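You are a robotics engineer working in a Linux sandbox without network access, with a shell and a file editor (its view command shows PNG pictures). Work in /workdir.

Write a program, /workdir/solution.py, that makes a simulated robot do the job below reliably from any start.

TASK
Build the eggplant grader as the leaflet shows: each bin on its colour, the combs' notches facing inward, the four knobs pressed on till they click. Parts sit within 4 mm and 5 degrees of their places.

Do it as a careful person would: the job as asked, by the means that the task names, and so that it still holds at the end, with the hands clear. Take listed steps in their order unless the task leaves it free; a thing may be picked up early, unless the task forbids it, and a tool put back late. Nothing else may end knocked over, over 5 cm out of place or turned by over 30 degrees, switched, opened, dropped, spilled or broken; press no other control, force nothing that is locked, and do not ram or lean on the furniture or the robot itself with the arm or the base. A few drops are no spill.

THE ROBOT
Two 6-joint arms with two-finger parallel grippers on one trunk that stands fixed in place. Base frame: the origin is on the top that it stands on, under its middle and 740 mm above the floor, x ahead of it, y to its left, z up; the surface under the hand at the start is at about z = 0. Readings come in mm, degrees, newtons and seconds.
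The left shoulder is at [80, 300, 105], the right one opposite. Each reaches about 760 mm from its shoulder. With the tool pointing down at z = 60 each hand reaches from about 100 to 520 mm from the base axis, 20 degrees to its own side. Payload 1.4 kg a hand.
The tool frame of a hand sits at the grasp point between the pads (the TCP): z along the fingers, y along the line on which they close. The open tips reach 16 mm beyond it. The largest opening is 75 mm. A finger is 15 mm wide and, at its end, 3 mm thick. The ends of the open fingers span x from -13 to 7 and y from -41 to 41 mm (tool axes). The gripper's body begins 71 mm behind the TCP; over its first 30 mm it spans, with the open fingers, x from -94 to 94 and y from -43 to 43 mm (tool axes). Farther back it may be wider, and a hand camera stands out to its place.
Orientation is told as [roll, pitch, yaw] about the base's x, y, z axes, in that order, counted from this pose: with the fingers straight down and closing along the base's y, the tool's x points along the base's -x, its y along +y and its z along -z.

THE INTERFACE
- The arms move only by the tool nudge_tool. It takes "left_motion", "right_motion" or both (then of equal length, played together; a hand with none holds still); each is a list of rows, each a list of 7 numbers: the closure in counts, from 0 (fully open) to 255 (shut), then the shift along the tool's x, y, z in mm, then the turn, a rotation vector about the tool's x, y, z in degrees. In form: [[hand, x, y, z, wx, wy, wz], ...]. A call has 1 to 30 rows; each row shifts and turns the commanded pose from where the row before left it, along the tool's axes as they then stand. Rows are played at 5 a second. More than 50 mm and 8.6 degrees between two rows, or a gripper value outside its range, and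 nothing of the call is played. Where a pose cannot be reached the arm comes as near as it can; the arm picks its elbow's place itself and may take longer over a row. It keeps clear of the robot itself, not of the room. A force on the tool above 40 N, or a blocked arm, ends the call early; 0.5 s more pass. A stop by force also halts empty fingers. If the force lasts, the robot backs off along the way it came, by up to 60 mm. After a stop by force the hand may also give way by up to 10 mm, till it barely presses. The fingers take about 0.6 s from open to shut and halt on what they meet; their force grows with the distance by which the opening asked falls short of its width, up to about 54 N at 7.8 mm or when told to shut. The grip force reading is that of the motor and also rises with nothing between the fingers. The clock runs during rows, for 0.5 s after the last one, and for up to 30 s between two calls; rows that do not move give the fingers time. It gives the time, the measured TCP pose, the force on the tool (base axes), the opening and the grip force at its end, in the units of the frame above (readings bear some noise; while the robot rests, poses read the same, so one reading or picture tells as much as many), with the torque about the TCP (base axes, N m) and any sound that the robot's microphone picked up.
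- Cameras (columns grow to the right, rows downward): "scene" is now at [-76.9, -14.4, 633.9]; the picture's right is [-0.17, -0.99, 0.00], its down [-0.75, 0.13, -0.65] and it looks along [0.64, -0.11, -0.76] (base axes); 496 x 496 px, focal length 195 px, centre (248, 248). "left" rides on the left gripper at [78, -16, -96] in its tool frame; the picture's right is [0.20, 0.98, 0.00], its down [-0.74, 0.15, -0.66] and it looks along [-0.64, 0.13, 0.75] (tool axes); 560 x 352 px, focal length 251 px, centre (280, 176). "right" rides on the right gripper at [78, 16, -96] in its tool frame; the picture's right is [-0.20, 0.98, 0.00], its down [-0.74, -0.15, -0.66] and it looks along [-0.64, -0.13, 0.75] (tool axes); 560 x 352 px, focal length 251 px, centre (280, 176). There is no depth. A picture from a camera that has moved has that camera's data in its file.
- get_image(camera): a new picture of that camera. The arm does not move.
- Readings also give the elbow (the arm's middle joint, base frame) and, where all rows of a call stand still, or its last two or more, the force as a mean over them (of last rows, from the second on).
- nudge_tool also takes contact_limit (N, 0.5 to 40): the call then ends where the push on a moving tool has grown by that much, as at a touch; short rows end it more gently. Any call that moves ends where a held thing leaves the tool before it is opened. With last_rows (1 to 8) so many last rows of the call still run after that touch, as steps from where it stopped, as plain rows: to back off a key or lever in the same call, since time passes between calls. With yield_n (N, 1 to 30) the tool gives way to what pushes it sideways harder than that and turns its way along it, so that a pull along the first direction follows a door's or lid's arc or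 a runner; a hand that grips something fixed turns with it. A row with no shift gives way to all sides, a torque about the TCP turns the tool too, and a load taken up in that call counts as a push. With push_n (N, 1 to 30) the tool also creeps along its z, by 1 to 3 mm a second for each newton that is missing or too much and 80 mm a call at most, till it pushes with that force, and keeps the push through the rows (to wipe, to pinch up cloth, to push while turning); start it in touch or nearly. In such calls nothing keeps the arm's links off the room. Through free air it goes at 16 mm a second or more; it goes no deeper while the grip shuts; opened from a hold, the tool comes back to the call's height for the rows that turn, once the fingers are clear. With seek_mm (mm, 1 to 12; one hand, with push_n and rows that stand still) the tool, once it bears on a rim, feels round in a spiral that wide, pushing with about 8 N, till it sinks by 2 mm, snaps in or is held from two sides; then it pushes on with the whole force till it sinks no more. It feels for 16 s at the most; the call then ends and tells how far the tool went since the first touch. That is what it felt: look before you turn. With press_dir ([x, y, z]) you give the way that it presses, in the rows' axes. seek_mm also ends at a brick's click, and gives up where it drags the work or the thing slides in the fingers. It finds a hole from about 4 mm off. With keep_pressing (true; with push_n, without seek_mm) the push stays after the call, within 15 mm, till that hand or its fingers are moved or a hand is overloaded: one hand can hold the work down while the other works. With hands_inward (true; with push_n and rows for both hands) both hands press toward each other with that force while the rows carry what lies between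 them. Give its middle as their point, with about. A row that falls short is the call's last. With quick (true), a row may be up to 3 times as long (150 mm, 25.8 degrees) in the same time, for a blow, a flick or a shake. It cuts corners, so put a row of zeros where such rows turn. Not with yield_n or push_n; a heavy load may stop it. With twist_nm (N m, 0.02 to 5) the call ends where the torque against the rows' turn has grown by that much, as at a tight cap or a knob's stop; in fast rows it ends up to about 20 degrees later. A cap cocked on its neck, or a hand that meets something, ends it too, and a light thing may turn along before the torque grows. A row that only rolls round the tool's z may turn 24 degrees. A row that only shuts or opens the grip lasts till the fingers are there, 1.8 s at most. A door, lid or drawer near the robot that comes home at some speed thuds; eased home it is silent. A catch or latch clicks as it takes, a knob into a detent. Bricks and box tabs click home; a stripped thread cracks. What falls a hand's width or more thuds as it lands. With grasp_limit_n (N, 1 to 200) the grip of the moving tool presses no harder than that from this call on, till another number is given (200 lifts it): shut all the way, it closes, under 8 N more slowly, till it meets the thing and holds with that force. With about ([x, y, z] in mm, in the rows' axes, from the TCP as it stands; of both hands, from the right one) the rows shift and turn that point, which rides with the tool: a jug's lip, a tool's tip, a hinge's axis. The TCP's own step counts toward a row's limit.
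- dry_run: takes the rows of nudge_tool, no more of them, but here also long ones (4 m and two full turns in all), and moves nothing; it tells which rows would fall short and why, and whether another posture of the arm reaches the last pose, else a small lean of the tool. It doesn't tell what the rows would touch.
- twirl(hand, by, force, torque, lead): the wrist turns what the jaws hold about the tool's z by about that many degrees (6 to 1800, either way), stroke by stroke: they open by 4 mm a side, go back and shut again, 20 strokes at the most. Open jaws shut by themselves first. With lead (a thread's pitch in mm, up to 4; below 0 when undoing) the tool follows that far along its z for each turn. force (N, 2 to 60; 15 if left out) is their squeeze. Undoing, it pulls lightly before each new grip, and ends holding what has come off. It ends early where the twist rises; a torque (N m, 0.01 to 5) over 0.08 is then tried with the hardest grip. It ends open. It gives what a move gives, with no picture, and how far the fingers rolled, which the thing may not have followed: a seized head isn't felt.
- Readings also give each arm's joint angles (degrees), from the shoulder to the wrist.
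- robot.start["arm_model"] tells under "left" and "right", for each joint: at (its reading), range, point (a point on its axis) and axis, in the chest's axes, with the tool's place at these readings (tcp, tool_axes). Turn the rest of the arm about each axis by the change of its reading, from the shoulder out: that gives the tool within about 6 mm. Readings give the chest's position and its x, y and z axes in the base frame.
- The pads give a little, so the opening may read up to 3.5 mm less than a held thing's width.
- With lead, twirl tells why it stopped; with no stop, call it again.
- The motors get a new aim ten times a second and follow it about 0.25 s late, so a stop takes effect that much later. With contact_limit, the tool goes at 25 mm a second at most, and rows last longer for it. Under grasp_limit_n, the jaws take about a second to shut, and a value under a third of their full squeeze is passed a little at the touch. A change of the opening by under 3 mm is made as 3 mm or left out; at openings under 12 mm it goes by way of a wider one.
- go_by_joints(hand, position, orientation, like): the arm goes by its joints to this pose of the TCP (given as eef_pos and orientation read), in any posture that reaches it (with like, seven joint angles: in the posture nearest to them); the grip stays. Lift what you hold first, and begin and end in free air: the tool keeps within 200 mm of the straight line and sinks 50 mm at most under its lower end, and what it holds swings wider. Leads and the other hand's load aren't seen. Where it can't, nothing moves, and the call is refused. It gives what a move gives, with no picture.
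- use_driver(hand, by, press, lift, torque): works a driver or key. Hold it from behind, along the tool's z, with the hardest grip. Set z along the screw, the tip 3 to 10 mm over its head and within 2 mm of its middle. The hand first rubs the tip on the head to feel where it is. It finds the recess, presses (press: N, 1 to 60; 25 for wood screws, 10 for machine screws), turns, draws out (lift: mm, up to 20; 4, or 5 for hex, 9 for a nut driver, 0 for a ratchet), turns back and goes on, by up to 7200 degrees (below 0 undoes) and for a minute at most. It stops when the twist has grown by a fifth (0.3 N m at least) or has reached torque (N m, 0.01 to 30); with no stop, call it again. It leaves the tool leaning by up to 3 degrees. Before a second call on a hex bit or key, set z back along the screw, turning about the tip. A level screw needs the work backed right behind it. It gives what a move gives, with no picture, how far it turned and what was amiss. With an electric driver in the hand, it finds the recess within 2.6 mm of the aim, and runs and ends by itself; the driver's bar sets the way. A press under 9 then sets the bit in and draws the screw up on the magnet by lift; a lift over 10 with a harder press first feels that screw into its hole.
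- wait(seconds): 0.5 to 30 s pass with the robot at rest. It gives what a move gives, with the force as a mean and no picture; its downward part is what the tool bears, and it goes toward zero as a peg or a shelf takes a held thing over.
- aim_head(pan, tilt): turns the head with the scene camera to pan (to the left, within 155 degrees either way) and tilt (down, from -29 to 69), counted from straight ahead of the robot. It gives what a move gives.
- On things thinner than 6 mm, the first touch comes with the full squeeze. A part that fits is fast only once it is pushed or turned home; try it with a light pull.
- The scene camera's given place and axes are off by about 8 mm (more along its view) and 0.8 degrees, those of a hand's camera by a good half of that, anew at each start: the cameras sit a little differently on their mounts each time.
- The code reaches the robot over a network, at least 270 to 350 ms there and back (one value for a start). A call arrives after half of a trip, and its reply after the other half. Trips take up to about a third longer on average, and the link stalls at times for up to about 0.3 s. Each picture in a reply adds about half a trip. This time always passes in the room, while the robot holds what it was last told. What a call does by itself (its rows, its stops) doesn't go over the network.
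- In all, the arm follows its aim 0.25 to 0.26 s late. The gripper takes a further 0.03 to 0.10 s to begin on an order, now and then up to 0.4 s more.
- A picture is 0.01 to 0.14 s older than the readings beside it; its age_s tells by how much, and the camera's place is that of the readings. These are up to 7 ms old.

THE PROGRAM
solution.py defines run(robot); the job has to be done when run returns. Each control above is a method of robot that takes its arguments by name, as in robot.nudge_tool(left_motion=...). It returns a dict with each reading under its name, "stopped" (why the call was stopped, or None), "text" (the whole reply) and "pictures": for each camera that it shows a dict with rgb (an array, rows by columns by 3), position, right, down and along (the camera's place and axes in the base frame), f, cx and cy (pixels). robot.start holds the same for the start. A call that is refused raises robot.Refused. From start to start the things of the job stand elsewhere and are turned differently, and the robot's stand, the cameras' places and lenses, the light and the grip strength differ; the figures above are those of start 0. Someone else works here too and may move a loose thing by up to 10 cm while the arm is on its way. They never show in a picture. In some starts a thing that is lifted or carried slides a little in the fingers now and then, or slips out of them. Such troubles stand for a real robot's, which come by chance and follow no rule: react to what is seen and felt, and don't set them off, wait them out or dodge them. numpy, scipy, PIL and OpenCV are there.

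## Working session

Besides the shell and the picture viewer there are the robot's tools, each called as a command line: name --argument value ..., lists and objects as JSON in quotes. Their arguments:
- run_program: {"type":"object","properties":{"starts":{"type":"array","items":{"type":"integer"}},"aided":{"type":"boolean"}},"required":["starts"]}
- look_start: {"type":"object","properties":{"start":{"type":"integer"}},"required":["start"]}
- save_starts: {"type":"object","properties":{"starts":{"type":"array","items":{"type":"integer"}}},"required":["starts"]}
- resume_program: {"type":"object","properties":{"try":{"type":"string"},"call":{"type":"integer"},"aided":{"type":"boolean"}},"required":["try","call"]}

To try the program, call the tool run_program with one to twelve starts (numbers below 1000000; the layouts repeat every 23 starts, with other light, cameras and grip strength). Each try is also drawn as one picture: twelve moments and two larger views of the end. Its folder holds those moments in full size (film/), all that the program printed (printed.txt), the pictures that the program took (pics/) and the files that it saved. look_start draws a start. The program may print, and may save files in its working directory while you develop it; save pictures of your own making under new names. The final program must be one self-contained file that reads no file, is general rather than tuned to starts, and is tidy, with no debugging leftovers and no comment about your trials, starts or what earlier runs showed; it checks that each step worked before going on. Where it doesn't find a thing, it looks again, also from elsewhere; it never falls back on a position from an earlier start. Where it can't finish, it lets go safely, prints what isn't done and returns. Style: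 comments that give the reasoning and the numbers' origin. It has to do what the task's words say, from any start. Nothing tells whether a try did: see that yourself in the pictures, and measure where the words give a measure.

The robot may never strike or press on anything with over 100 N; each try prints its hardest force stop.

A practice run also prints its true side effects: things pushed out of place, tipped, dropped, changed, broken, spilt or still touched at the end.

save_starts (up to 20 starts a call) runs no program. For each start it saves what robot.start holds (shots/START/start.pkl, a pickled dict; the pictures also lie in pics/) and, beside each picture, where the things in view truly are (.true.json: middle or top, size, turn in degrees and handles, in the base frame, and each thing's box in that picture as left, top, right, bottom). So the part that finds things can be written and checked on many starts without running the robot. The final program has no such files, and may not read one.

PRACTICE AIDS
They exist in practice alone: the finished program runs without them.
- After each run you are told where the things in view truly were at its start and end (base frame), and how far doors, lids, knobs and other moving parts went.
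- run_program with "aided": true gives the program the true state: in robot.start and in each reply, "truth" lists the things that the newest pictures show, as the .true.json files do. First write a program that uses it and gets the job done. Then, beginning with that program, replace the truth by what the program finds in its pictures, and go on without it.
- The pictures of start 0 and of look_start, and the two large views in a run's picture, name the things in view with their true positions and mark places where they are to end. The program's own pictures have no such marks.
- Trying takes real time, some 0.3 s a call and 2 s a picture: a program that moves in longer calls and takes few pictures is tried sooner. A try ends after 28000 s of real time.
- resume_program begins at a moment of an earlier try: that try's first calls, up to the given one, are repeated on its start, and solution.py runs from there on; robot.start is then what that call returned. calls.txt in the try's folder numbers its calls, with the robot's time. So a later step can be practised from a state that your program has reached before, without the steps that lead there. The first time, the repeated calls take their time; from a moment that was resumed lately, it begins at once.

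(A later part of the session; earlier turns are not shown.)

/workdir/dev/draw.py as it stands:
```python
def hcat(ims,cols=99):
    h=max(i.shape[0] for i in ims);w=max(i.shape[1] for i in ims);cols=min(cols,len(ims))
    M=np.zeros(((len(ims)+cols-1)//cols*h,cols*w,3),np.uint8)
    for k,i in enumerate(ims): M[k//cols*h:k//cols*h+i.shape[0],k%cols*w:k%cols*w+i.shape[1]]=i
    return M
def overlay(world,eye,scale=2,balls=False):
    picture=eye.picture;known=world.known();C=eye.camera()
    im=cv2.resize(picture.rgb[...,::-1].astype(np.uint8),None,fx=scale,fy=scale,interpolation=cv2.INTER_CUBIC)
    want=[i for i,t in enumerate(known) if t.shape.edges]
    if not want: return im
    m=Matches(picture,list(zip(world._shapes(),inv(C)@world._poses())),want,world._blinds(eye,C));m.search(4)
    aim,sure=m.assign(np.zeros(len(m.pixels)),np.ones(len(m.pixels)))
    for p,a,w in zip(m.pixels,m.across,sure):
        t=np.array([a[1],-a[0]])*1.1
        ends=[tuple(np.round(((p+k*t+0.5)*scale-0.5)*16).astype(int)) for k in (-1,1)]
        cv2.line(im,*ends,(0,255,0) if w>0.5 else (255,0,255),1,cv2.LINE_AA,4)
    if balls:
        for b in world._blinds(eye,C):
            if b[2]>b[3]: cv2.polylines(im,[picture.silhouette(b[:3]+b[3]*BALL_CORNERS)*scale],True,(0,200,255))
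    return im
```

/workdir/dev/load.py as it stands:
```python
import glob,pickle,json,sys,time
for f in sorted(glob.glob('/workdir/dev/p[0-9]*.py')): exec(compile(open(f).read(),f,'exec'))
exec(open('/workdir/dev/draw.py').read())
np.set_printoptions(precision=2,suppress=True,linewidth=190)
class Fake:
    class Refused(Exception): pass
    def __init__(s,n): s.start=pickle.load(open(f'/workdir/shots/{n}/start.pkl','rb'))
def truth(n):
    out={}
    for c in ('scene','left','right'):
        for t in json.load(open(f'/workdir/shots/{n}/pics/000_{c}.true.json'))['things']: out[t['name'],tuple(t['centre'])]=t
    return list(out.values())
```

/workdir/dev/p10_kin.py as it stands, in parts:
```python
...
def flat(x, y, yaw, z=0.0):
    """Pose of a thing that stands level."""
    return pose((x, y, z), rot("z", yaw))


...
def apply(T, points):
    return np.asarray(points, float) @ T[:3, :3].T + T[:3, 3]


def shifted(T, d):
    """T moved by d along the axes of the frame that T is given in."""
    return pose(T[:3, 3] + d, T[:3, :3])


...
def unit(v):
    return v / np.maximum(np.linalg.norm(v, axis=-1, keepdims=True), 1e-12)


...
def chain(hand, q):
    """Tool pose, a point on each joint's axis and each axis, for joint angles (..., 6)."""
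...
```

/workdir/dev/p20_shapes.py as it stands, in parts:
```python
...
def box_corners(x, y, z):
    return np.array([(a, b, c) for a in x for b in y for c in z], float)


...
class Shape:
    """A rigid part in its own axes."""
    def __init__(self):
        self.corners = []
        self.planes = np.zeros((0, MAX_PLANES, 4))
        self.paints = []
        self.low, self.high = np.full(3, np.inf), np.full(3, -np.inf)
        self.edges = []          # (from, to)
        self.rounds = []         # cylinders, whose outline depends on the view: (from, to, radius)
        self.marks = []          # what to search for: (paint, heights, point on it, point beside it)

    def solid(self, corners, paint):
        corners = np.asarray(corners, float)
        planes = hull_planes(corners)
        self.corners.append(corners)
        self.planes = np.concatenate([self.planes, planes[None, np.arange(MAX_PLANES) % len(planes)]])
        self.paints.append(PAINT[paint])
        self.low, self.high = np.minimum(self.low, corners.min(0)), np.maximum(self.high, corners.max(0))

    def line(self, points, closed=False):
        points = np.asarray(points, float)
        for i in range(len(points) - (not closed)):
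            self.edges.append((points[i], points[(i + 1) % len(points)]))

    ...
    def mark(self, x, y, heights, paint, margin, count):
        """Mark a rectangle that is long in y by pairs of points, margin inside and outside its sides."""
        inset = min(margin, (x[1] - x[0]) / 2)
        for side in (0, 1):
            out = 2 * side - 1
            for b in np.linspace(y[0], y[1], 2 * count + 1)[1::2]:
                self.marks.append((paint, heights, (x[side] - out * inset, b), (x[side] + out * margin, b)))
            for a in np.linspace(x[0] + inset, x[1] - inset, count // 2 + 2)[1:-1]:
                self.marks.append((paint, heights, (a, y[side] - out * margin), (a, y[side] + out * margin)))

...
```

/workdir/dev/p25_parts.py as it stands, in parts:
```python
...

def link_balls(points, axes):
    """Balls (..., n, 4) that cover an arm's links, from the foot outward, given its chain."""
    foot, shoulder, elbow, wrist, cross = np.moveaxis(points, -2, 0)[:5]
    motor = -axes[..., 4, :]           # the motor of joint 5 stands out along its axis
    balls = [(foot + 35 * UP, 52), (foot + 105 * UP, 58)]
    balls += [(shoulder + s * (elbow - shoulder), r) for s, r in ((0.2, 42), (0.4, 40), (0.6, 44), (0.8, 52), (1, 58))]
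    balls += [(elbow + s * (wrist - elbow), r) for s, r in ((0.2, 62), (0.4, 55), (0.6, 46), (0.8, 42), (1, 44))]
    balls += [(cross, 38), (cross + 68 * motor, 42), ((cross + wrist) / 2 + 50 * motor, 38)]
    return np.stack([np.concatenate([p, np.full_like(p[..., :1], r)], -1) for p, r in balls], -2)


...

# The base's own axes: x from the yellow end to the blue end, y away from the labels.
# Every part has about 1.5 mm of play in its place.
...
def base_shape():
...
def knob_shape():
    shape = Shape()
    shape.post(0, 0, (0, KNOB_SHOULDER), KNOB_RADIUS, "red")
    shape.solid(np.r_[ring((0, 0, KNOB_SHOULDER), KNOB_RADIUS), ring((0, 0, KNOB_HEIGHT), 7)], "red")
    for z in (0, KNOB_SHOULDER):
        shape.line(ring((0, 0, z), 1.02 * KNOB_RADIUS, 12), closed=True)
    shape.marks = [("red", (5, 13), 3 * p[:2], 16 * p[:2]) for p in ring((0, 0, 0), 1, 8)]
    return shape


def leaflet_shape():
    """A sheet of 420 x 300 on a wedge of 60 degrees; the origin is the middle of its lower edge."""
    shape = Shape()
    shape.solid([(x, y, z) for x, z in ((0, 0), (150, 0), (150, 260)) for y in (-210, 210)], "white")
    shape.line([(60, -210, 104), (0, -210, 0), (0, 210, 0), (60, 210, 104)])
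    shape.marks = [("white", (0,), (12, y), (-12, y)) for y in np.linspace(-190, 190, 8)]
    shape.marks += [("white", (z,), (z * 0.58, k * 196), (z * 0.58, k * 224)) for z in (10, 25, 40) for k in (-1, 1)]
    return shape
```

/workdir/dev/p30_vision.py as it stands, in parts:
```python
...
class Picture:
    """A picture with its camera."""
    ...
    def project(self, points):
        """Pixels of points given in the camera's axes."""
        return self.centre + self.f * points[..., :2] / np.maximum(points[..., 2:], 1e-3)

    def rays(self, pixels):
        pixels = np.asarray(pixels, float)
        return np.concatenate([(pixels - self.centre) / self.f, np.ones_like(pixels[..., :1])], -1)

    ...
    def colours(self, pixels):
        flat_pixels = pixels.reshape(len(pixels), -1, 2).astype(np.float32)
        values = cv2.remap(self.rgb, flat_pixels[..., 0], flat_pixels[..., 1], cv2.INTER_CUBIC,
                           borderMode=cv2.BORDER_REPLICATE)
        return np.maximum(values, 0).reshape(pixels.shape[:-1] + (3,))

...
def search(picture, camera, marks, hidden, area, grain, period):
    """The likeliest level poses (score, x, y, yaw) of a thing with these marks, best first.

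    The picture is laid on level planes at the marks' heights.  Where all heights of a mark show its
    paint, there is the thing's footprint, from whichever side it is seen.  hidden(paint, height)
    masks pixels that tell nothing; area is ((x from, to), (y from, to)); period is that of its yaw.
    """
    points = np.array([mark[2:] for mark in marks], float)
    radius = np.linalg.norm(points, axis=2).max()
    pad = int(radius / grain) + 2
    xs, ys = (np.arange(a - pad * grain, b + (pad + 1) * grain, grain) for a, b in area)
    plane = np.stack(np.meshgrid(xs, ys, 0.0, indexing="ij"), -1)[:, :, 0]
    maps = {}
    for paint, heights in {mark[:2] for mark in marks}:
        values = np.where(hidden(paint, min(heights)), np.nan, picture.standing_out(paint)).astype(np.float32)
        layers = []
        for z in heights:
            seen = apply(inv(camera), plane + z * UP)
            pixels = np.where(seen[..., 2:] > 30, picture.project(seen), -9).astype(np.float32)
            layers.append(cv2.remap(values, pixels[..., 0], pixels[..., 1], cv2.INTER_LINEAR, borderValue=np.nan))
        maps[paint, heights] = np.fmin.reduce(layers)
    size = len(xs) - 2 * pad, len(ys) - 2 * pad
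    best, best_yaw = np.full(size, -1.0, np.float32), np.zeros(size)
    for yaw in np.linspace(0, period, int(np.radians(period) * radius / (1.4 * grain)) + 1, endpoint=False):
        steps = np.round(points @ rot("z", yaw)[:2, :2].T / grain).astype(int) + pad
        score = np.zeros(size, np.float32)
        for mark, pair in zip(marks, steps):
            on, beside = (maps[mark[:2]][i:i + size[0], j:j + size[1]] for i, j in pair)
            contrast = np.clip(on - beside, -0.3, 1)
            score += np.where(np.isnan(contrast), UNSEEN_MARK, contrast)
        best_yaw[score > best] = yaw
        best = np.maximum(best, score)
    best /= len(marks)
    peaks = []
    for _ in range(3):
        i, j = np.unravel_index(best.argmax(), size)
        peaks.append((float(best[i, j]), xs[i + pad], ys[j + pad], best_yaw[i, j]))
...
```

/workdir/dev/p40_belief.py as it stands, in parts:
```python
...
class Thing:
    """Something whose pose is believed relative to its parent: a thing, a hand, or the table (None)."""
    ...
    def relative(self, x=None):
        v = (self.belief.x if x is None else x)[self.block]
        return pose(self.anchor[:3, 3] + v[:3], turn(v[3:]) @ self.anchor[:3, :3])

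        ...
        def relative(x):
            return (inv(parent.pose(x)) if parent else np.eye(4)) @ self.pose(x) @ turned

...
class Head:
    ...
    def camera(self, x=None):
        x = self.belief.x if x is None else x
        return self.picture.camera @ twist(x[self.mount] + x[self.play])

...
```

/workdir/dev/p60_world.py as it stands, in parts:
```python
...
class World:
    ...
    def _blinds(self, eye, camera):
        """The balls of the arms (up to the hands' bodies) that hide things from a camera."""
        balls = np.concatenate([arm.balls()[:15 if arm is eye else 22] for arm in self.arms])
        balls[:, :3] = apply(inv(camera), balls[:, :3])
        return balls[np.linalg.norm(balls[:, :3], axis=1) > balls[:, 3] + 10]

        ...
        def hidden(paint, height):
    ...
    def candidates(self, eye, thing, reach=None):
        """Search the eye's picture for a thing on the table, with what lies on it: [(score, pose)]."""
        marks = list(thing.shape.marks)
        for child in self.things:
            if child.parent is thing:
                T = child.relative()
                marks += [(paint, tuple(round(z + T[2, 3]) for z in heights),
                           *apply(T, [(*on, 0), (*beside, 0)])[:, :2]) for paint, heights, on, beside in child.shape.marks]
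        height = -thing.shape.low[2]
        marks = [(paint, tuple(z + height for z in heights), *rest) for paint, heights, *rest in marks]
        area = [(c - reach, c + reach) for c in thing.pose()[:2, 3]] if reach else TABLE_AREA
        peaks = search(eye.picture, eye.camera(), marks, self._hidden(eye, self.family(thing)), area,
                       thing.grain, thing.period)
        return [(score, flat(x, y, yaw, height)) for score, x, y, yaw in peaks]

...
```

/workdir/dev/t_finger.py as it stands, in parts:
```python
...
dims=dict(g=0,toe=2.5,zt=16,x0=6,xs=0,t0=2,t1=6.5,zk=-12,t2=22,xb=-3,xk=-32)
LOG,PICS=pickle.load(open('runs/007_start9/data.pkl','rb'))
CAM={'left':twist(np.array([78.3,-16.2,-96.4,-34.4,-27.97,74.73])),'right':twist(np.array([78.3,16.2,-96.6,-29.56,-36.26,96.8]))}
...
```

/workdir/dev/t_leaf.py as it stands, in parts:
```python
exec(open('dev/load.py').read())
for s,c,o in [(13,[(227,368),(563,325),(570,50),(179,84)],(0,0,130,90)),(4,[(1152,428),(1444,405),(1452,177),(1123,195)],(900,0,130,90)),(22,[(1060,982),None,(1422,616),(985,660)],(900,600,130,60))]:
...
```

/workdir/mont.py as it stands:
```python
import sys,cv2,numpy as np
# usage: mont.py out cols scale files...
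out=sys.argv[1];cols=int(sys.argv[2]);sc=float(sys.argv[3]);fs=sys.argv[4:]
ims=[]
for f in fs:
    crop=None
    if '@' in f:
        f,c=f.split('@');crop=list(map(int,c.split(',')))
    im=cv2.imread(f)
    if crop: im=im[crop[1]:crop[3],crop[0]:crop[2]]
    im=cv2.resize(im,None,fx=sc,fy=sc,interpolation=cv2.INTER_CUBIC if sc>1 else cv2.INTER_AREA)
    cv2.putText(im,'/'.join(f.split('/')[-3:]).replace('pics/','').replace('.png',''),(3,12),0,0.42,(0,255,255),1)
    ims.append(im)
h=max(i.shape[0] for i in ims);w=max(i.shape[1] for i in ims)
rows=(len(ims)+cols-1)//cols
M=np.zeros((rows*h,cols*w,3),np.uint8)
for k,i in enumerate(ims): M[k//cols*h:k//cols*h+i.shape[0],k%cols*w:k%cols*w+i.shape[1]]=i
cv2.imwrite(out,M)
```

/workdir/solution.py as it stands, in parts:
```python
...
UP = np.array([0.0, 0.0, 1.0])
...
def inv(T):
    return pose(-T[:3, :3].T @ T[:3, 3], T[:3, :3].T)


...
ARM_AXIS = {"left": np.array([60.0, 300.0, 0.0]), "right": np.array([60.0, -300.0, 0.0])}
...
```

View /workdir/start0/pics/000_scene.png

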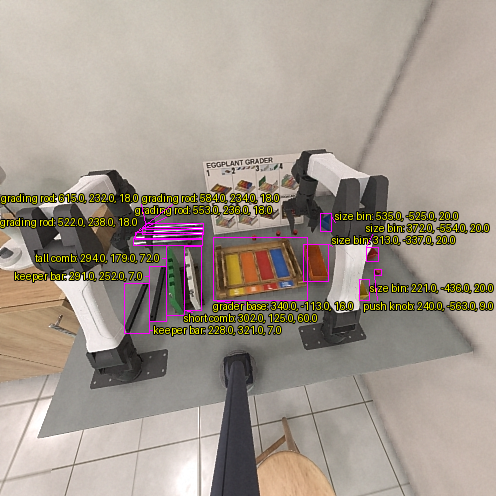

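```bash
cd /workdir && ls runs runs/007_start9 shots/0 shots/0/pics && cat shots/0/pics/000_scene.true.json | head -c 2500; echo; python3 mont.py v/a.png 2 2 shots/0/pics/000_scene.png runs/007_start9/pics/138_scene.png; cat dev/x_arm.py; cat runs/008_start0/calls.txt | head -20
```

```text
runs:
002_start1
004_start0
005_start0
006_start9
007_start9
008_start0

runs/007_start9:
calls.txt
data.pkl
film
film.png
pics
printed.txt
solution.py

shots/0:
pics
start.pkl

shots/0/pics:
000_left.json
000_left.png
000_left.true.json
000_right.json
000_right.png
000_right.true.json
000_scene.json
000_scene.png
000_scene.true.json
{"time_s": 0.0, "things": [{"name": "grader base", "centre": [340.0, -113.0, 16.0], "size": [326.0, 228.0, 32.0], "yaw": -90.0, "tilt": 0, "foot_top_z": [0.0, 32.0], "box": [213, 237, 307, 300]}, {"name": "size bin", "centre": [221.0, -436.0, 20.0], "size": [56.0, 151.0, 40.0], "yaw": 83.0, "tilt": 0, "foot_top_z": [0.0, 40.0], "box": [359, 279, 369, 300]}, {"name": "size bin", "centre": [313.0, -337.0, 20.0], "size": [56.0, 151.0, 40.0], "yaw": -99.0, "tilt": 0, "foot_top_z": [0.0, 40.0], "box": [303, 244, 328, 281]}, {"name": "size bin", "centre": [372.0, -554.0, 20.0], "size": [56.0, 151.0, 40.0], "yaw": -86.0, "tilt": 0, "foot_top_z": [0.0, 40.0], "box": [366, 247, 378, 261]}, {"name": "size bin", "centre": [535.0, -525.0, 20.0], "size": [56.0, 151.0, 40.0], "yaw": 28.0, "tilt": 0, "foot_top_z": [0.0, 40.0], "box": [320, 213, 331, 231]}, {"name": "tall comb", "centre": [294.0, 179.0, 72.0], "size": [16.0, 208.0, 128.0], "yaw": -82.0, "tilt": 0, "foot_top_z": [8.0, 137.0], "box": [166, 245, 184, 315]}, {"name": "keeper bar", "centre": [291.0, 252.0, 7.0], "size": [16.0, 208.0, 14.0], "yaw": -93.0, "tilt": 0, "foot_top_z": [0.0, 14.0], "box": [149, 266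, 166, 321]}, {"name": "short comb", "centre": [302.0, 125.0, 60.0], "size": [16.0, 208.0, 104.0], "yaw": -82.0, "tilt": 0, "foot_top_z": [8.0, 112.0], "box": [184, 246, 201, 310]}, {"name": "keeper bar", "centre": [228.0, 321.0, 7.0], "size": [16.0, 208.0, 14.0], "yaw": 79.0, "tilt": 0, "foot_top_z": [0.0, 14.0], "box": [124, 283, 149, 333]}, {"name": "grading rod", "centre": [522.0, 238.0, 18.0], "size": [10.0, 10.0, 286.0], "yaw": 176.0, "tilt": 90, "foot_top_z": [12.0, 24.0], "box": [133, 238, 202, 245]}, {"name": "grading rod", "centre": [553.0, 236.0, 18.0], "size": [10.0, 10.0, 286.0], "yaw": 176.0, "tilt": 90, "foot_top_z": [12.0, 24.0], "box": [135, 232, 202, 239]}, {"name": "grading rod", "centre": [584.0, 234.0, 18.0], "size": [10.0, 10.0, 286.0], "yaw": 176.0, "tilt": 90, "foot_top_z": [12.0, 24.0], "box": [142, 227, 203, 234]}, {"name": "grading rod", "centre": [615.0, 232.0, 18.0], "size": [10.0, 10.0, 286.0], "yaw": 176.0, "tilt": 90, "foot_top_z": [12.0, 24.0], "box": [145, 223, 203, 229]}, {"name": "push knob", "centre": [490.0, -319.0, 9.0], "size": [19.0, 19.0, 18.0], "yaw": 126.0, "tilt": 0, "foot_top_z": [0.0, 19.0]}, {"name": "push knob", "centre": [240.0, -563.0, 9.0], "size": [19.0, 19.0, 18.0], "yaw": 131.0, "tilt": 0, "foot_top_z": [0.0, 19.0], "box": [374, 269, 381, 275]}, {"name"
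import pickle
np.set_printoptions(precision=2,suppress=True,linewidth=200)
LOG=[];PICS=[]
class XArm:
    def __init__(s,robot,hand):
        s.r=robot;s.h=hand;s.last=robot.start;s.grip=0
        s.cmd=read_pose(s.last,hand)
    def note(s,tag):
        q=read_joints(s.last,s.h);qc=ik(s.h,s.cmd)
        LOG.append(dict(tag=tag,h=s.h,q=q,qc=qc,T=read_pose(s.last,s.h),cmd=s.cmd.copy(),F=s.last[s.h+'_wrist_force'],tq=s.last[s.h+'_ft_torque']))
        print(tag,s.h,'q',q,'q-qc',ik(s.h,read_pose(s.last,s.h))-qc,'dp',read_pose(s.last,s.h)[:3,3]-s.cmd[:3,3],'F',s.last[s.h+'_wrist_force'],s.last['stopped'],'REACH' if 'out of reach' in s.last['text'] else '')
    def jump(s,T):
        o=Rotation.from_matrix(T[:3,:3]@DOWN).as_euler('xyz',degrees=True)
        s.last=s.r.go_by_joints(hand=s.h,position=T[:3,3].tolist(),orientation=o.tolist());s.cmd=T;s.note('jump')
    def move(s,T,still=0,step=40,**kw):
        q0=ik(s.h,s.cmd);q1=ik(s.h,T)
        if joint_room(q1)<1: print('skip',T[:3,3],q1);return False
        d,a=gap(s.cmd,T)
        n=max(1,int(np.ceil(max(d/step,a/6,abs(q1-q0).max()/7))))
        while max(max(g[0]/step,g[1]/8) for g in [gap(fk(s.h,q0+(q1-q0)*i/n),fk(s.h,q0+(q1-q0)*(i+1)/n)) for i in range(n)])>1: n+=1
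        rows=[];P=s.cmd
        for i in range(1,n+1):
            N=fk(s.h,q0+(q1-q0)*i/n)
            rows.append([s.grip,*map(float,untwist(inv(P)@N))]);P=N
        rows+=[[s.grip,0,0,0,0,0,0]]*still
        for k in range(0,len(rows),30):
            s.last=s.r.nudge_tool(**{s.h+'_motion':rows[k:k+30]},**kw)
        s.cmd=T;s.note('move');return True
    def pic(s,cam=None):
        r=s.r.get_image(camera=cam or s.h)
        PICS.append(dict(cam=cam or s.h,pic=r['pictures'][cam or s.h],q=read_joints(s.last,s.h),T=read_pose(s.last,s.h),truth=r.get('truth'),width=s.last[s.h+'_width']))
    def see(s,T):
        if s.move(T): s.pic()
def dump():
    pickle.dump((LOG,PICS),open('data.pkl','wb'))
CAM={'left':twist(np.array([78.3,-16,-96.3,-34.5,-27.9,74.7])),'right':twist(np.array([78,16,-96.5,-29.6,-36.2,96.8]))}
def view_q(h,target,dist,az,el,zmin,pix=(280,100),ylim=None):
    """camera at target+dist*(az,el), target at pixel pix"""
    best=None
    target=np.array(target,float)
    rng=np.random.default_rng(0)
    n=6000
    A=np.radians(az+rng.normal(size=n)*15);E=np.radians(np.minimum(el+rng.normal(size=n)*10,90));D=dist*np.exp(rng.normal(size=n)*0.15)
    d=np.c_[np.cos(A)*np.cos(E),np.sin(A)*np.cos(E),np.sin(E)]
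    d0=np.array([np.cos(np.radians(az))*np.cos(np.radians(el)),np.sin(np.radians(az))*np.cos(np.radians(el)),np.sin(np.radians(el))])
    ray=unit(np.array([(pix[0]-280)/251,(pix[1]-176)/251,1]))
    ax=np.cross(ray,-d);ang=np.arccos(np.clip(-d@ray,-1,1))
    Rm=Rotation.from_rotvec(-d*rng.uniform(-np.pi,np.pi,n)[:,None]).as_matrix()@Rotation.from_rotvec(unit(ax)*ang[:,None]).as_matrix()
    T=np.tile(np.eye(4),(n,1,1));T[:,:3,:3]=Rm;T[:,:3,3]=target+d*D[:,None]
    T=T@inv(CAM[h]);q=ik(h,T)
    ok=(joint_room(q)>4)&(T[:,2,3]>zmin)&(T[:,2,2]<-0.3)&(q[:,2]<125)&((T@CAM[h])[:,2,3]>zmin+30)&(abs(q[:,0])<80)&(T[:,0,3]<520)
    c=np.degrees(np.arccos(np.clip(d@d0,-1,1)))+60*abs(np.log(D/dist))+abs(q[:,5])*0.03
    c[~ok]=1e9
    if not ok.any(): return None
    return T[np.nanargmin(c)]
1 2.7 s nudge_tool
2 4.5 s nudge_tool
3 4.8 s get_image
4 7.0 s nudge_tool
5 7.3 s get_image
6 9.5 s nudge_tool
7 9.8 s get_image
8 12.0 s nudge_tool
9 12.3 s get_image
10 14.5 s nudge_tool
11 14.8 s get_image
12 17.2 s nudge_tool
13 19.2 s nudge_tool
14 19.5 s get_image
15 21.1 s nudge_tool
16 21.3 s get_image
17 22.9 s nudge_tool
18 23.2 s get_image
19 24.8 s nudge_tool
20 25.1 s get_image
```

View /workdir/v/a.png

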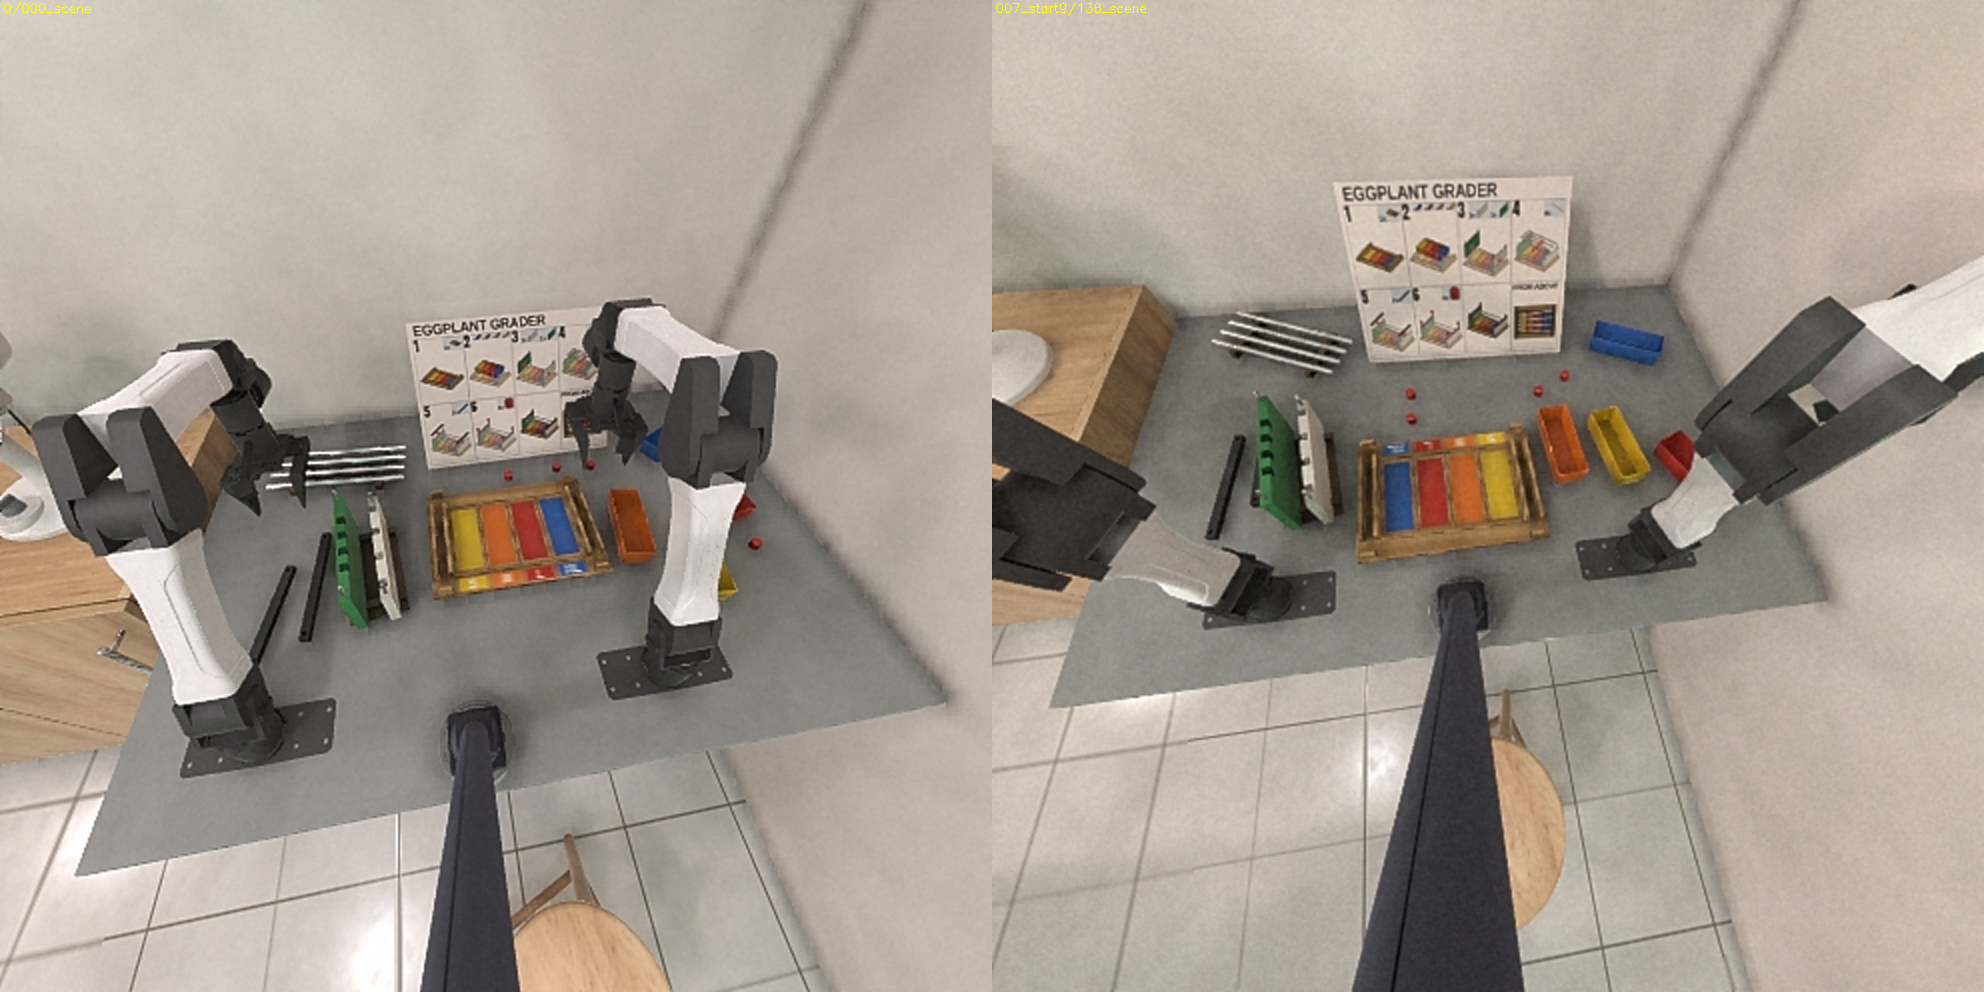

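```bash
cd /workdir && cat dev/t_leaf.py; python3 - <<'E'
import re
s=open('dev/p25_parts.py').read()
a=s.index('def link_balls');b=s.index("# The base's own axes")
s=s[:a]+'''LINK_BALLS = 18              # how many balls link_balls gives; the first 7 reach up to the elbow


def link_balls(points, axes):
    """Balls (..., n, 4) that cover an arm's links, from the foot outward, given its chain."""
    foot, shoulder, elbow, wrist, cross = np.moveaxis(points, -2, 0)[:5]
    bulge = np.cross(unit(wrist - elbow), axes[..., 2, :])      # the forearm is cranked to this side
    motor = -axes[..., 4, :]           # the motor of joint 5 stands out along its axis
    balls = [(foot + 35 * UP, 48), (foot + 100 * UP, 52)]
    balls += [(shoulder + s * (elbow - shoulder), r) for s, r in ((0.2, 38), (0.4, 36), (0.6, 38), (0.8, 44), (1, 52))]
    balls += [(elbow + s * (wrist - elbow) + h * bulge, r) for s, h, r in
              ((0.08, 45, 54), (0.25, 48, 50), (0.4, 38, 38), (0.55, 28, 36), (0.7, 19, 36), (0.85, 10, 40), (1, 0, 44))]
    balls += [((cross + wrist) / 2, 38), (cross, 38), (cross + 68 * motor, 42), ((cross + wrist) / 2 + 50 * motor, 38)]
    return np.stack([np.concatenate([p, np.full_like(p[..., :1], r)], -1) for p, r in balls], -2)


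def stand_shape():
    """The head's pole, which leans back, and the plates that the arms stand on."""
    shape = Shape()
    shape.box((-35, 65), (-50, 50), (0, 30), "robot")
    shape.solid(np.r_[box_corners((-20, 45), (-32, 32), [30]), box_corners((-200, -130), (-32, 32), [450])], "robot")
    for x, y, _ in ARM_AXIS.values():
        shape.box((x - 40, x + 40), (y - 104, y + 104), (0, 10), "robot")
    return shape


'''+s[b:]
open('dev/p25_parts.py','w').write(s)
s=open('dev/p60_world.py').read()
s=s.replace("arm.balls()[:15 if arm is eye else 22]","arm.balls()[:LINK_BALLS + 7 * (arm is not eye)]")
open('dev/p60_world.py','w').write(s)
E
cat > dev/t_leaf2.py <<'E'
exec(open('dev/load.py').read())
LOG,PICS=pickle.load(open('runs/007_start9/data.pkl','rb'))
P=[p for p in PICS if p['cam']=='scene'][-1]
pic=Picture(P['pic'])
def hit(px,z=0):
    r=pic.camera[:3,:3]@pic.rays(px);return pic.camera[:3,3]+r*(z-pic.camera[2,3])/r[2]
a=hit([(1369-992)/2-.25,361/2-.25]);b=hit([(1561-992)/2-.25,351/2-.25]);print(a,b,np.linalg.norm(a-b))
o=(a+b)/2;u=unit(a-b);f=np.cross(u,UP);v=f*0.5+UP*0.866
Y,S=np.meshgrid(np.arange(240,-240,-.5),np.arange(330,-30,-.5))
px=pic.project(apply(inv(pic.camera),o+Y[...,None]*u+S[...,None]*v))
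im=pic.colours(px).clip(0,255).astype(np.uint8)[...,::-1].copy()
for y in range(-200,201,50): cv2.putText(im,str(y),(int((240-y)*2)-10,715),0,.4,(0,0,255));cv2.line(im,(int((240-y)*2),690),(int((240-y)*2),700),(0,0,255))
for s in range(0,301,50): cv2.putText(im,str(s),(0,int((330-s)*2)+4),0,.4,(0,0,255))
w=World(Fake(0));t=Thing(w.belief,'base',base_shape());w.things.append(t);t.put(None,flat(340,-113,-90),np.zeros(6))
cv2.imwrite('v/a.png',hcat([im,overlay(w,w.head,2,True)[200:920,:960]]))
E
python3 dev/t_leaf2.py
```

```text
exec(open('dev/load.py').read())
for s,c,o in [(13,[(227,368),(563,325),(570,50),(179,84)],(0,0,130,90)),(4,[(1152,428),(1444,405),(1452,177),(1123,195)],(900,0,130,90)),(22,[(1060,982),None,(1422,616),(985,660)],(900,600,130,60))]:
    st=pickle.load(open(f'shots/{s}/start.pkl','rb'));p=Picture(st['pictures']['scene'])
    def res(x):
        W,L,t=x[3:];X=[(0,W/2,0),(0,-W/2,0),(L*np.cos(np.radians(t)),-W/2,L*np.sin(np.radians(t))),(L*np.cos(np.radians(t)),W/2,L*np.sin(np.radians(t)))]
        u=p.project(apply(inv(p.camera)@flat(*x[:3]),X))
        return np.concatenate([u[i]-((np.array(c[i])-o[:2])/3+o[2:]-.5) for i in range(4) if c[i]])
    r=least_squares(res,[550,-100,0,420,297,60]);print(s,r.x,r.cost)
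print(st.keys());print(st['arm_model']['right'])
for s in range(23):
    st=pickle.load(open(f'shots/{s}/start.pkl','rb'));print(s,st['left_eef_pos'],st['right_eef_pos'],st['left_orientation'],st['right_orientation'],st['head pan, tilt'],st['pictures']['scene']['position'],st['pictures']['left']['f'])
[584.93 165.48   0.  ] [ 555.14 -271.31    0.  ] 437.80513662807414
```

View /workdir/v/a.png

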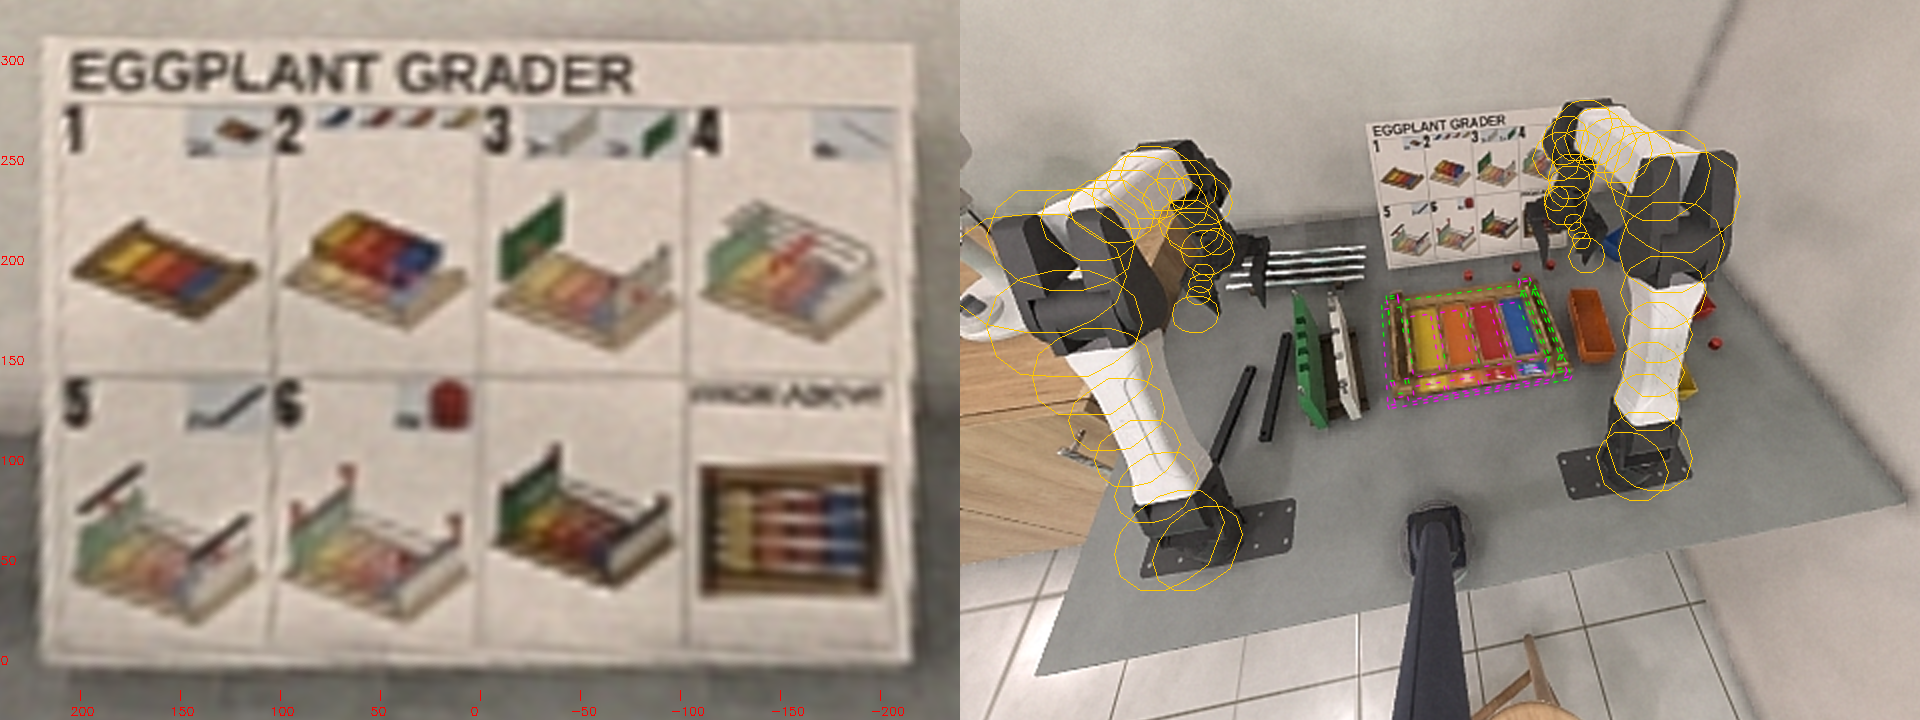

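```bash
cd /workdir && python3 - <<'E'
s=open('dev/p20_shapes.py').read()
s=s.replace("self.marks = []          # what to search for: (paint, heights, point on it, point beside it)","self.marks = []          # what to search for: (paint, heights above, point on it, point beside it)")
s=s.replace("(x[side] - out * inset, b), (x[side] + out * margin, b)","(x[side] - out * inset, b, 0), (x[side] + out * margin, b, 0)")
s=s.replace("(a, y[side] - out * margin), (a, y[side] + out * margin)","(a, y[side] - out * margin, 0), (a, y[side] + out * margin, 0)")
open('dev/p20_shapes.py','w').write(s)
s=open('dev/p25_parts.py').read()
s=s.replace('3 * p[:2], 16 * p[:2]','3 * p, 16 * p')
a=s.index('def leaflet_shape')
s=s[:a]+'''def leaflet_shape():
    """A sheet of 420 x 300 on a wedge of 60 degrees; the origin is the middle of its lower edge."""
    def at(y, up):
        return np.array([0.5 * up, y, 0.866 * up])

    shape = Shape()
    shape.solid([p for y in (-210, 210) for p in (at(y, 0), at(y, 300), (150, y, 0))], "white")
    shape.line([at(-210, 120), at(-210, 0), at(210, 0), at(210, 120)])
    pairs = [(at(y, 12), (-12, y, 0)) for y in np.linspace(-190, 190, 6)]
    pairs += [(at(k * 196, up), at(k * 224, up)) for up in (12, 25) for k in (-1, 1)]
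    # Its eight drawings tell it from the foot of a wall.
    pairs += [(at(y, up + 55), at(y, up)) for y in (-152, -50, 50, 152) for up in (55, 183)]
    shape.marks = [("white", (0,), *pair) for pair in pairs]
    return shape
'''
open('dev/p25_parts.py','w').write(s)
s=open('dev/p30_vision.py').read()
a=s.index('    points = np.array([mark[2:] for mark in marks], float)');b=s.index('    size = len(xs) - 2 * pad')
s=s[:a]+'''    points = np.array([mark[2:] for mark in marks], float)[..., :2]
    radius = np.linalg.norm(points, axis=2).max()
    pad = int(radius / grain) + 2
    xs, ys = (np.arange(a - pad * grain, b + (pad + 1) * grain, grain) for a, b in area)
    plane = np.stack(np.meshgrid(xs, ys, 0.0, indexing="ij"), -1)[:, :, 0]
    standing_out = lru_cache(picture.standing_out)

    @lru_cache
    def footprint(paint, heights):
        values = np.where(hidden(paint, min(heights)), np.nan, standing_out(paint)).astype(np.float32)
        layers = []
        for z in heights:
            seen = apply(inv(camera), plane + z * UP)
            pixels = np.where(seen[..., 2:] > 30, picture.project(seen), -9).astype(np.float32)
            layers.append(cv2.remap(values, pixels[..., 0], pixels[..., 1], cv2.INTER_LINEAR, borderValue=np.nan))
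        return np.fmin.reduce(layers)

    maps = [[footprint(paint, tuple(round(p[2] + z) for z in heights)) for p in pair] for paint, heights, *pair in marks]
'''+s[b:]
s=s.replace('''        for mark, pair in zip(marks, steps):
            on, beside = (maps[mark[:2]][i:i + size[0], j:j + size[1]] for i, j in pair)
''','''        for layers, pair in zip(maps, steps):
            on, beside = (layer[i:i + size[0], j:j + size[1]] for layer, (i, j) in zip(layers, pair))
''')
open('dev/p30_vision.py','w').write(s)
s=open('dev/p60_world.py').read()
a=s.index('        marks = list(thing.shape.marks)');b=s.index('        area = [(c - reach')
s=s[:a]+'''        height = -thing.shape.low[2]
        members = [(thing, np.eye(4))] + [(t, t.relative()) for t in self.things if t.parent is thing]
        marks = [(paint, heights, *apply(shifted(T, height * UP), pair))
                 for member, T in members for paint, heights, *pair in member.shape.marks]
'''+s[b:]
open('dev/p60_world.py','w').write(s)
E
(python3 dev/t_find.py 12 13 14 15 16 17 18 19 20 21 22 > /tmp/b.txt &  python3 dev/t_find.py 0 1 2 3 4 5 6 7 8 9 10 11 > /tmp/a.txt; wait); cat /tmp/a.txt /tmp/b.txt | sed 's/ [-0-9.]*\/[-0-9.]* d/:/g' 
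```

```text
0 7s leaf:95 base:10 !yell:19 oran:9 !red:9 !blue:45 rack:119 hold:6 keep:12 keep:10 knob:8 knob:74 knob:12 knob:70
1 7s leaf:56 base:5 !yell:25 oran:5 red:6 blue:18 rack:7 hold:6 keep:8 keep:71 knob:5 knob:5 !knob:206 !knob:206
2 7s leaf:202 base:9 !yell:71 oran:7 red:71 blue:49 rack:14 hold:8 keep:69 !keep:19 knob:8 knob:9 knob:199 !knob:316
3 7s leaf:95 base:9 yell:8 oran:10 red:14 !blue:364 rack:6 hold:7 keep:8 keep:34 knob:12 knob:113 knob:10 knob:11
4 7s leaf:46 base:4 yell:5 oran:3 red:4 blue:1 rack:4 hold:33 keep:7 keep:8 knob:3 knob:2 knob:158 !knob:8
5 7s leaf:155 base:11 yell:15 oran:14 !red:42 blue:17 rack:8 hold:11 keep:11 keep:12 knob:117 knob:14 knob:14 knob:13
6 7s leaf:66 base:8 !yell:68 !oran:14 !red:73 !blue:24 rack:152 hold:41 keep:13 keep:14 knob:11 knob:129 knob:12 knob:14
7 7s leaf:146 base:10 yell:6 oran:3 red:4 blue:6 rack:14 hold:15 keep:67 keep:76 knob:69 knob:9 knob:9 knob:7
8 7s leaf:166 base:9 !yell:90 oran:12 red:19 blue:15 rack:12 hold:10 keep:11 keep:10 knob:192 knob:13 knob:13 !knob:343
9 7s leaf:155 base:10 yell:6 oran:5 red:37 !blue:9 rack:9 hold:10 keep:203 keep:10 knob:7 knob:2 knob:73 knob:8
10 7s leaf:58 base:6 !yell:27 oran:8 !red:33 blue:9 rack:146 hold:4 keep:5 keep:5 knob:7 knob:8 !knob:204 !knob:204
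11 7s leaf:226 base:6 yell:6 oran:8 red:12 !blue:94 rack:6 hold:2 keep:3 keep:3 knob:7 knob:8 !knob:325 !knob:325
12 7s leaf:116 base:10 !yell:22 oran:15 red:20 !blue:92 rack:8 hold:39 keep:11 keep:80 knob:12 knob:13 !knob:309 !knob:309
13 7s leaf:203 base:4 yell:7 oran:7 !red:261 blue:8 rack:6 hold:29 keep:4 keep:4 knob:8 knob:9 knob:8 !knob:261
14 7s leaf:182 base:14 !yell:55 oran:18 red:20 !blue:74 rack:45 hold:27 keep:15 keep:15 knob:17 !knob:358 !knob:358 !knob:358
15 7s leaf:131 base:12 yell:39 oran:14 !red:71 !blue:17 rack:78 hold:43 keep:15 keep:75 knob:166 knob:12 knob:79 knob:13
16 7s leaf:154 base:11 yell:6 oran:5 red:1 !blue:27 rack:15 hold:29 keep:18 keep:16 knob:9 knob:55 knob:13 !knob:358
17 8s leaf:202 base:10 !yell:25 oran:14 red:21 !blue:28 rack:11 hold:9 keep:9 keep:11 knob:14 knob:17 !knob:336 !knob:336
18 8s leaf:81 base:15 yell:41 oran:13 red:12 !blue:55 rack:18 hold:14 keep:14 keep:9 knob:11 knob:13 knob:12 !knob:195
19 7s leaf:65 base:4 !yell:370 oran:1 !red:70 !blue:32 rack:7 hold:6 keep:8 keep:68 knob:2 knob:3 knob:4 knob:59
20 7s leaf:142 base:9 yell:14 oran:14 red:17 !blue:77 rack:12 hold:29 keep:3 keep:3 knob:10 knob:13 knob:98 !knob:204
21 7s leaf:66 base:16 yell:59 oran:12 !red:63 blue:20 rack:16 hold:17 keep:18 keep:26 knob:15 knob:15 knob:14 !knob:416
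22 7s leaf:153 base:14 !yell:70 oran:16 red:20 !blue:9 rack:17 hold:13 keep:14 keep:12 knob:18 knob:18 !knob:300 !knob:300
```

```bash
cd /workdir && python3 dev/t_find.py 0 2 6 7 12 15 | cut -c1-330
```

```text
0 7s leaf 0.84/0.78 d95 base 0.75/0.69 d10 !yell 0.40/0.35 d19 oran 0.80/0.40 d9 !red 0.39/0.37 d9 !blue 0.27/0.27 d45 rack 0.43/0.43 d119 hold 0.46/0.45 d6 keep 0.79/0.78 d12 keep 0.80/0.74 d10 knob 0.99/0.58 d8 knob 0.58/0.55 d74 knob 0.53/0.44 d12 knob 0.46/0.20 d70
2 7s leaf 0.82/0.77 d202 base 0.79/0.60 d9 !yell 0.46/0.38 d71 oran 0.47/0.45 d7 red 0.46/0.45 d71 blue 0.43/0.39 d49 rack 0.73/0.60 d14 hold 0.61/0.54 d8 keep 0.78/0.73 d69 !keep 0.72/0.72 d19 knob 0.98/0.95 d8 knob 0.95/0.86 d9 knob 0.86/0.28 d199 !knob 0.20/0.20 d316
6 7s leaf 0.82/0.77 d66 base 0.86/0.69 d8 !yell 0.37/0.35 d68 !oran 0.40/0.39 d14 !red 0.25/0.24 d73 !blue 0.37/0.37 d24 rack 0.60/0.60 d152 hold 0.54/0.54 d41 keep 0.91/0.82 d13 keep 0.73/0.72 d14 knob 0.99/0.96 d11 knob 0.96/0.96 d129 knob 0.96/0.94 d12 knob 0.94/0.20 d14
7 7s leaf 1.00/1.00 d146 base 0.76/0.70 d10 yell 0.62/0.46 d6 oran 0.68/0.47 d3 red 0.71/0.48 d4 blue 0.53/0.47 d6 rack 0.60/0.54 d14 hold 0.61/0.51 d15 keep 0.76/0.76 d67 keep 0.77/0.68 d76 knob 0.99/0.99 d69 knob 0.99/0.88 d9 knob 0.88/0.84 d9 knob 0.84/0.20 d7
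12 7s leaf 0.82/0.79 d116 base 0.81/0.70 d10 !yell 0.40/0.40 d22 oran 0.68/0.45 d15 red 0.67/0.48 d20 !blue 0.39/0.39 d92 rack 0.73/0.65 d8 hold 0.59/0.55 d39 keep 0.90/0.74 d11 keep 0.68/0.65 d80 knob 0.98/0.55 d12 knob 0.56/0.25 d13 !knob 0.20/0.20 d309 !knob 0.20/0.20 d309
15 8s leaf 0.85/0.82 d131 base 0.79/0.70 d12 yell 0.71/0.67 d39 oran 0.60/0.43 d14 !red 0.37/0.37 d71 !blue 0.33/0.33 d17 rack 0.60/0.59 d78 hold 0.70/0.67 d43 keep 0.96/0.73 d15 keep 0.71/0.70 d75 knob 1.00/1.00 d166 knob 1.00/0.78 d12 knob 0.78/0.75 d79 knob 0.78/0.48 d13
```

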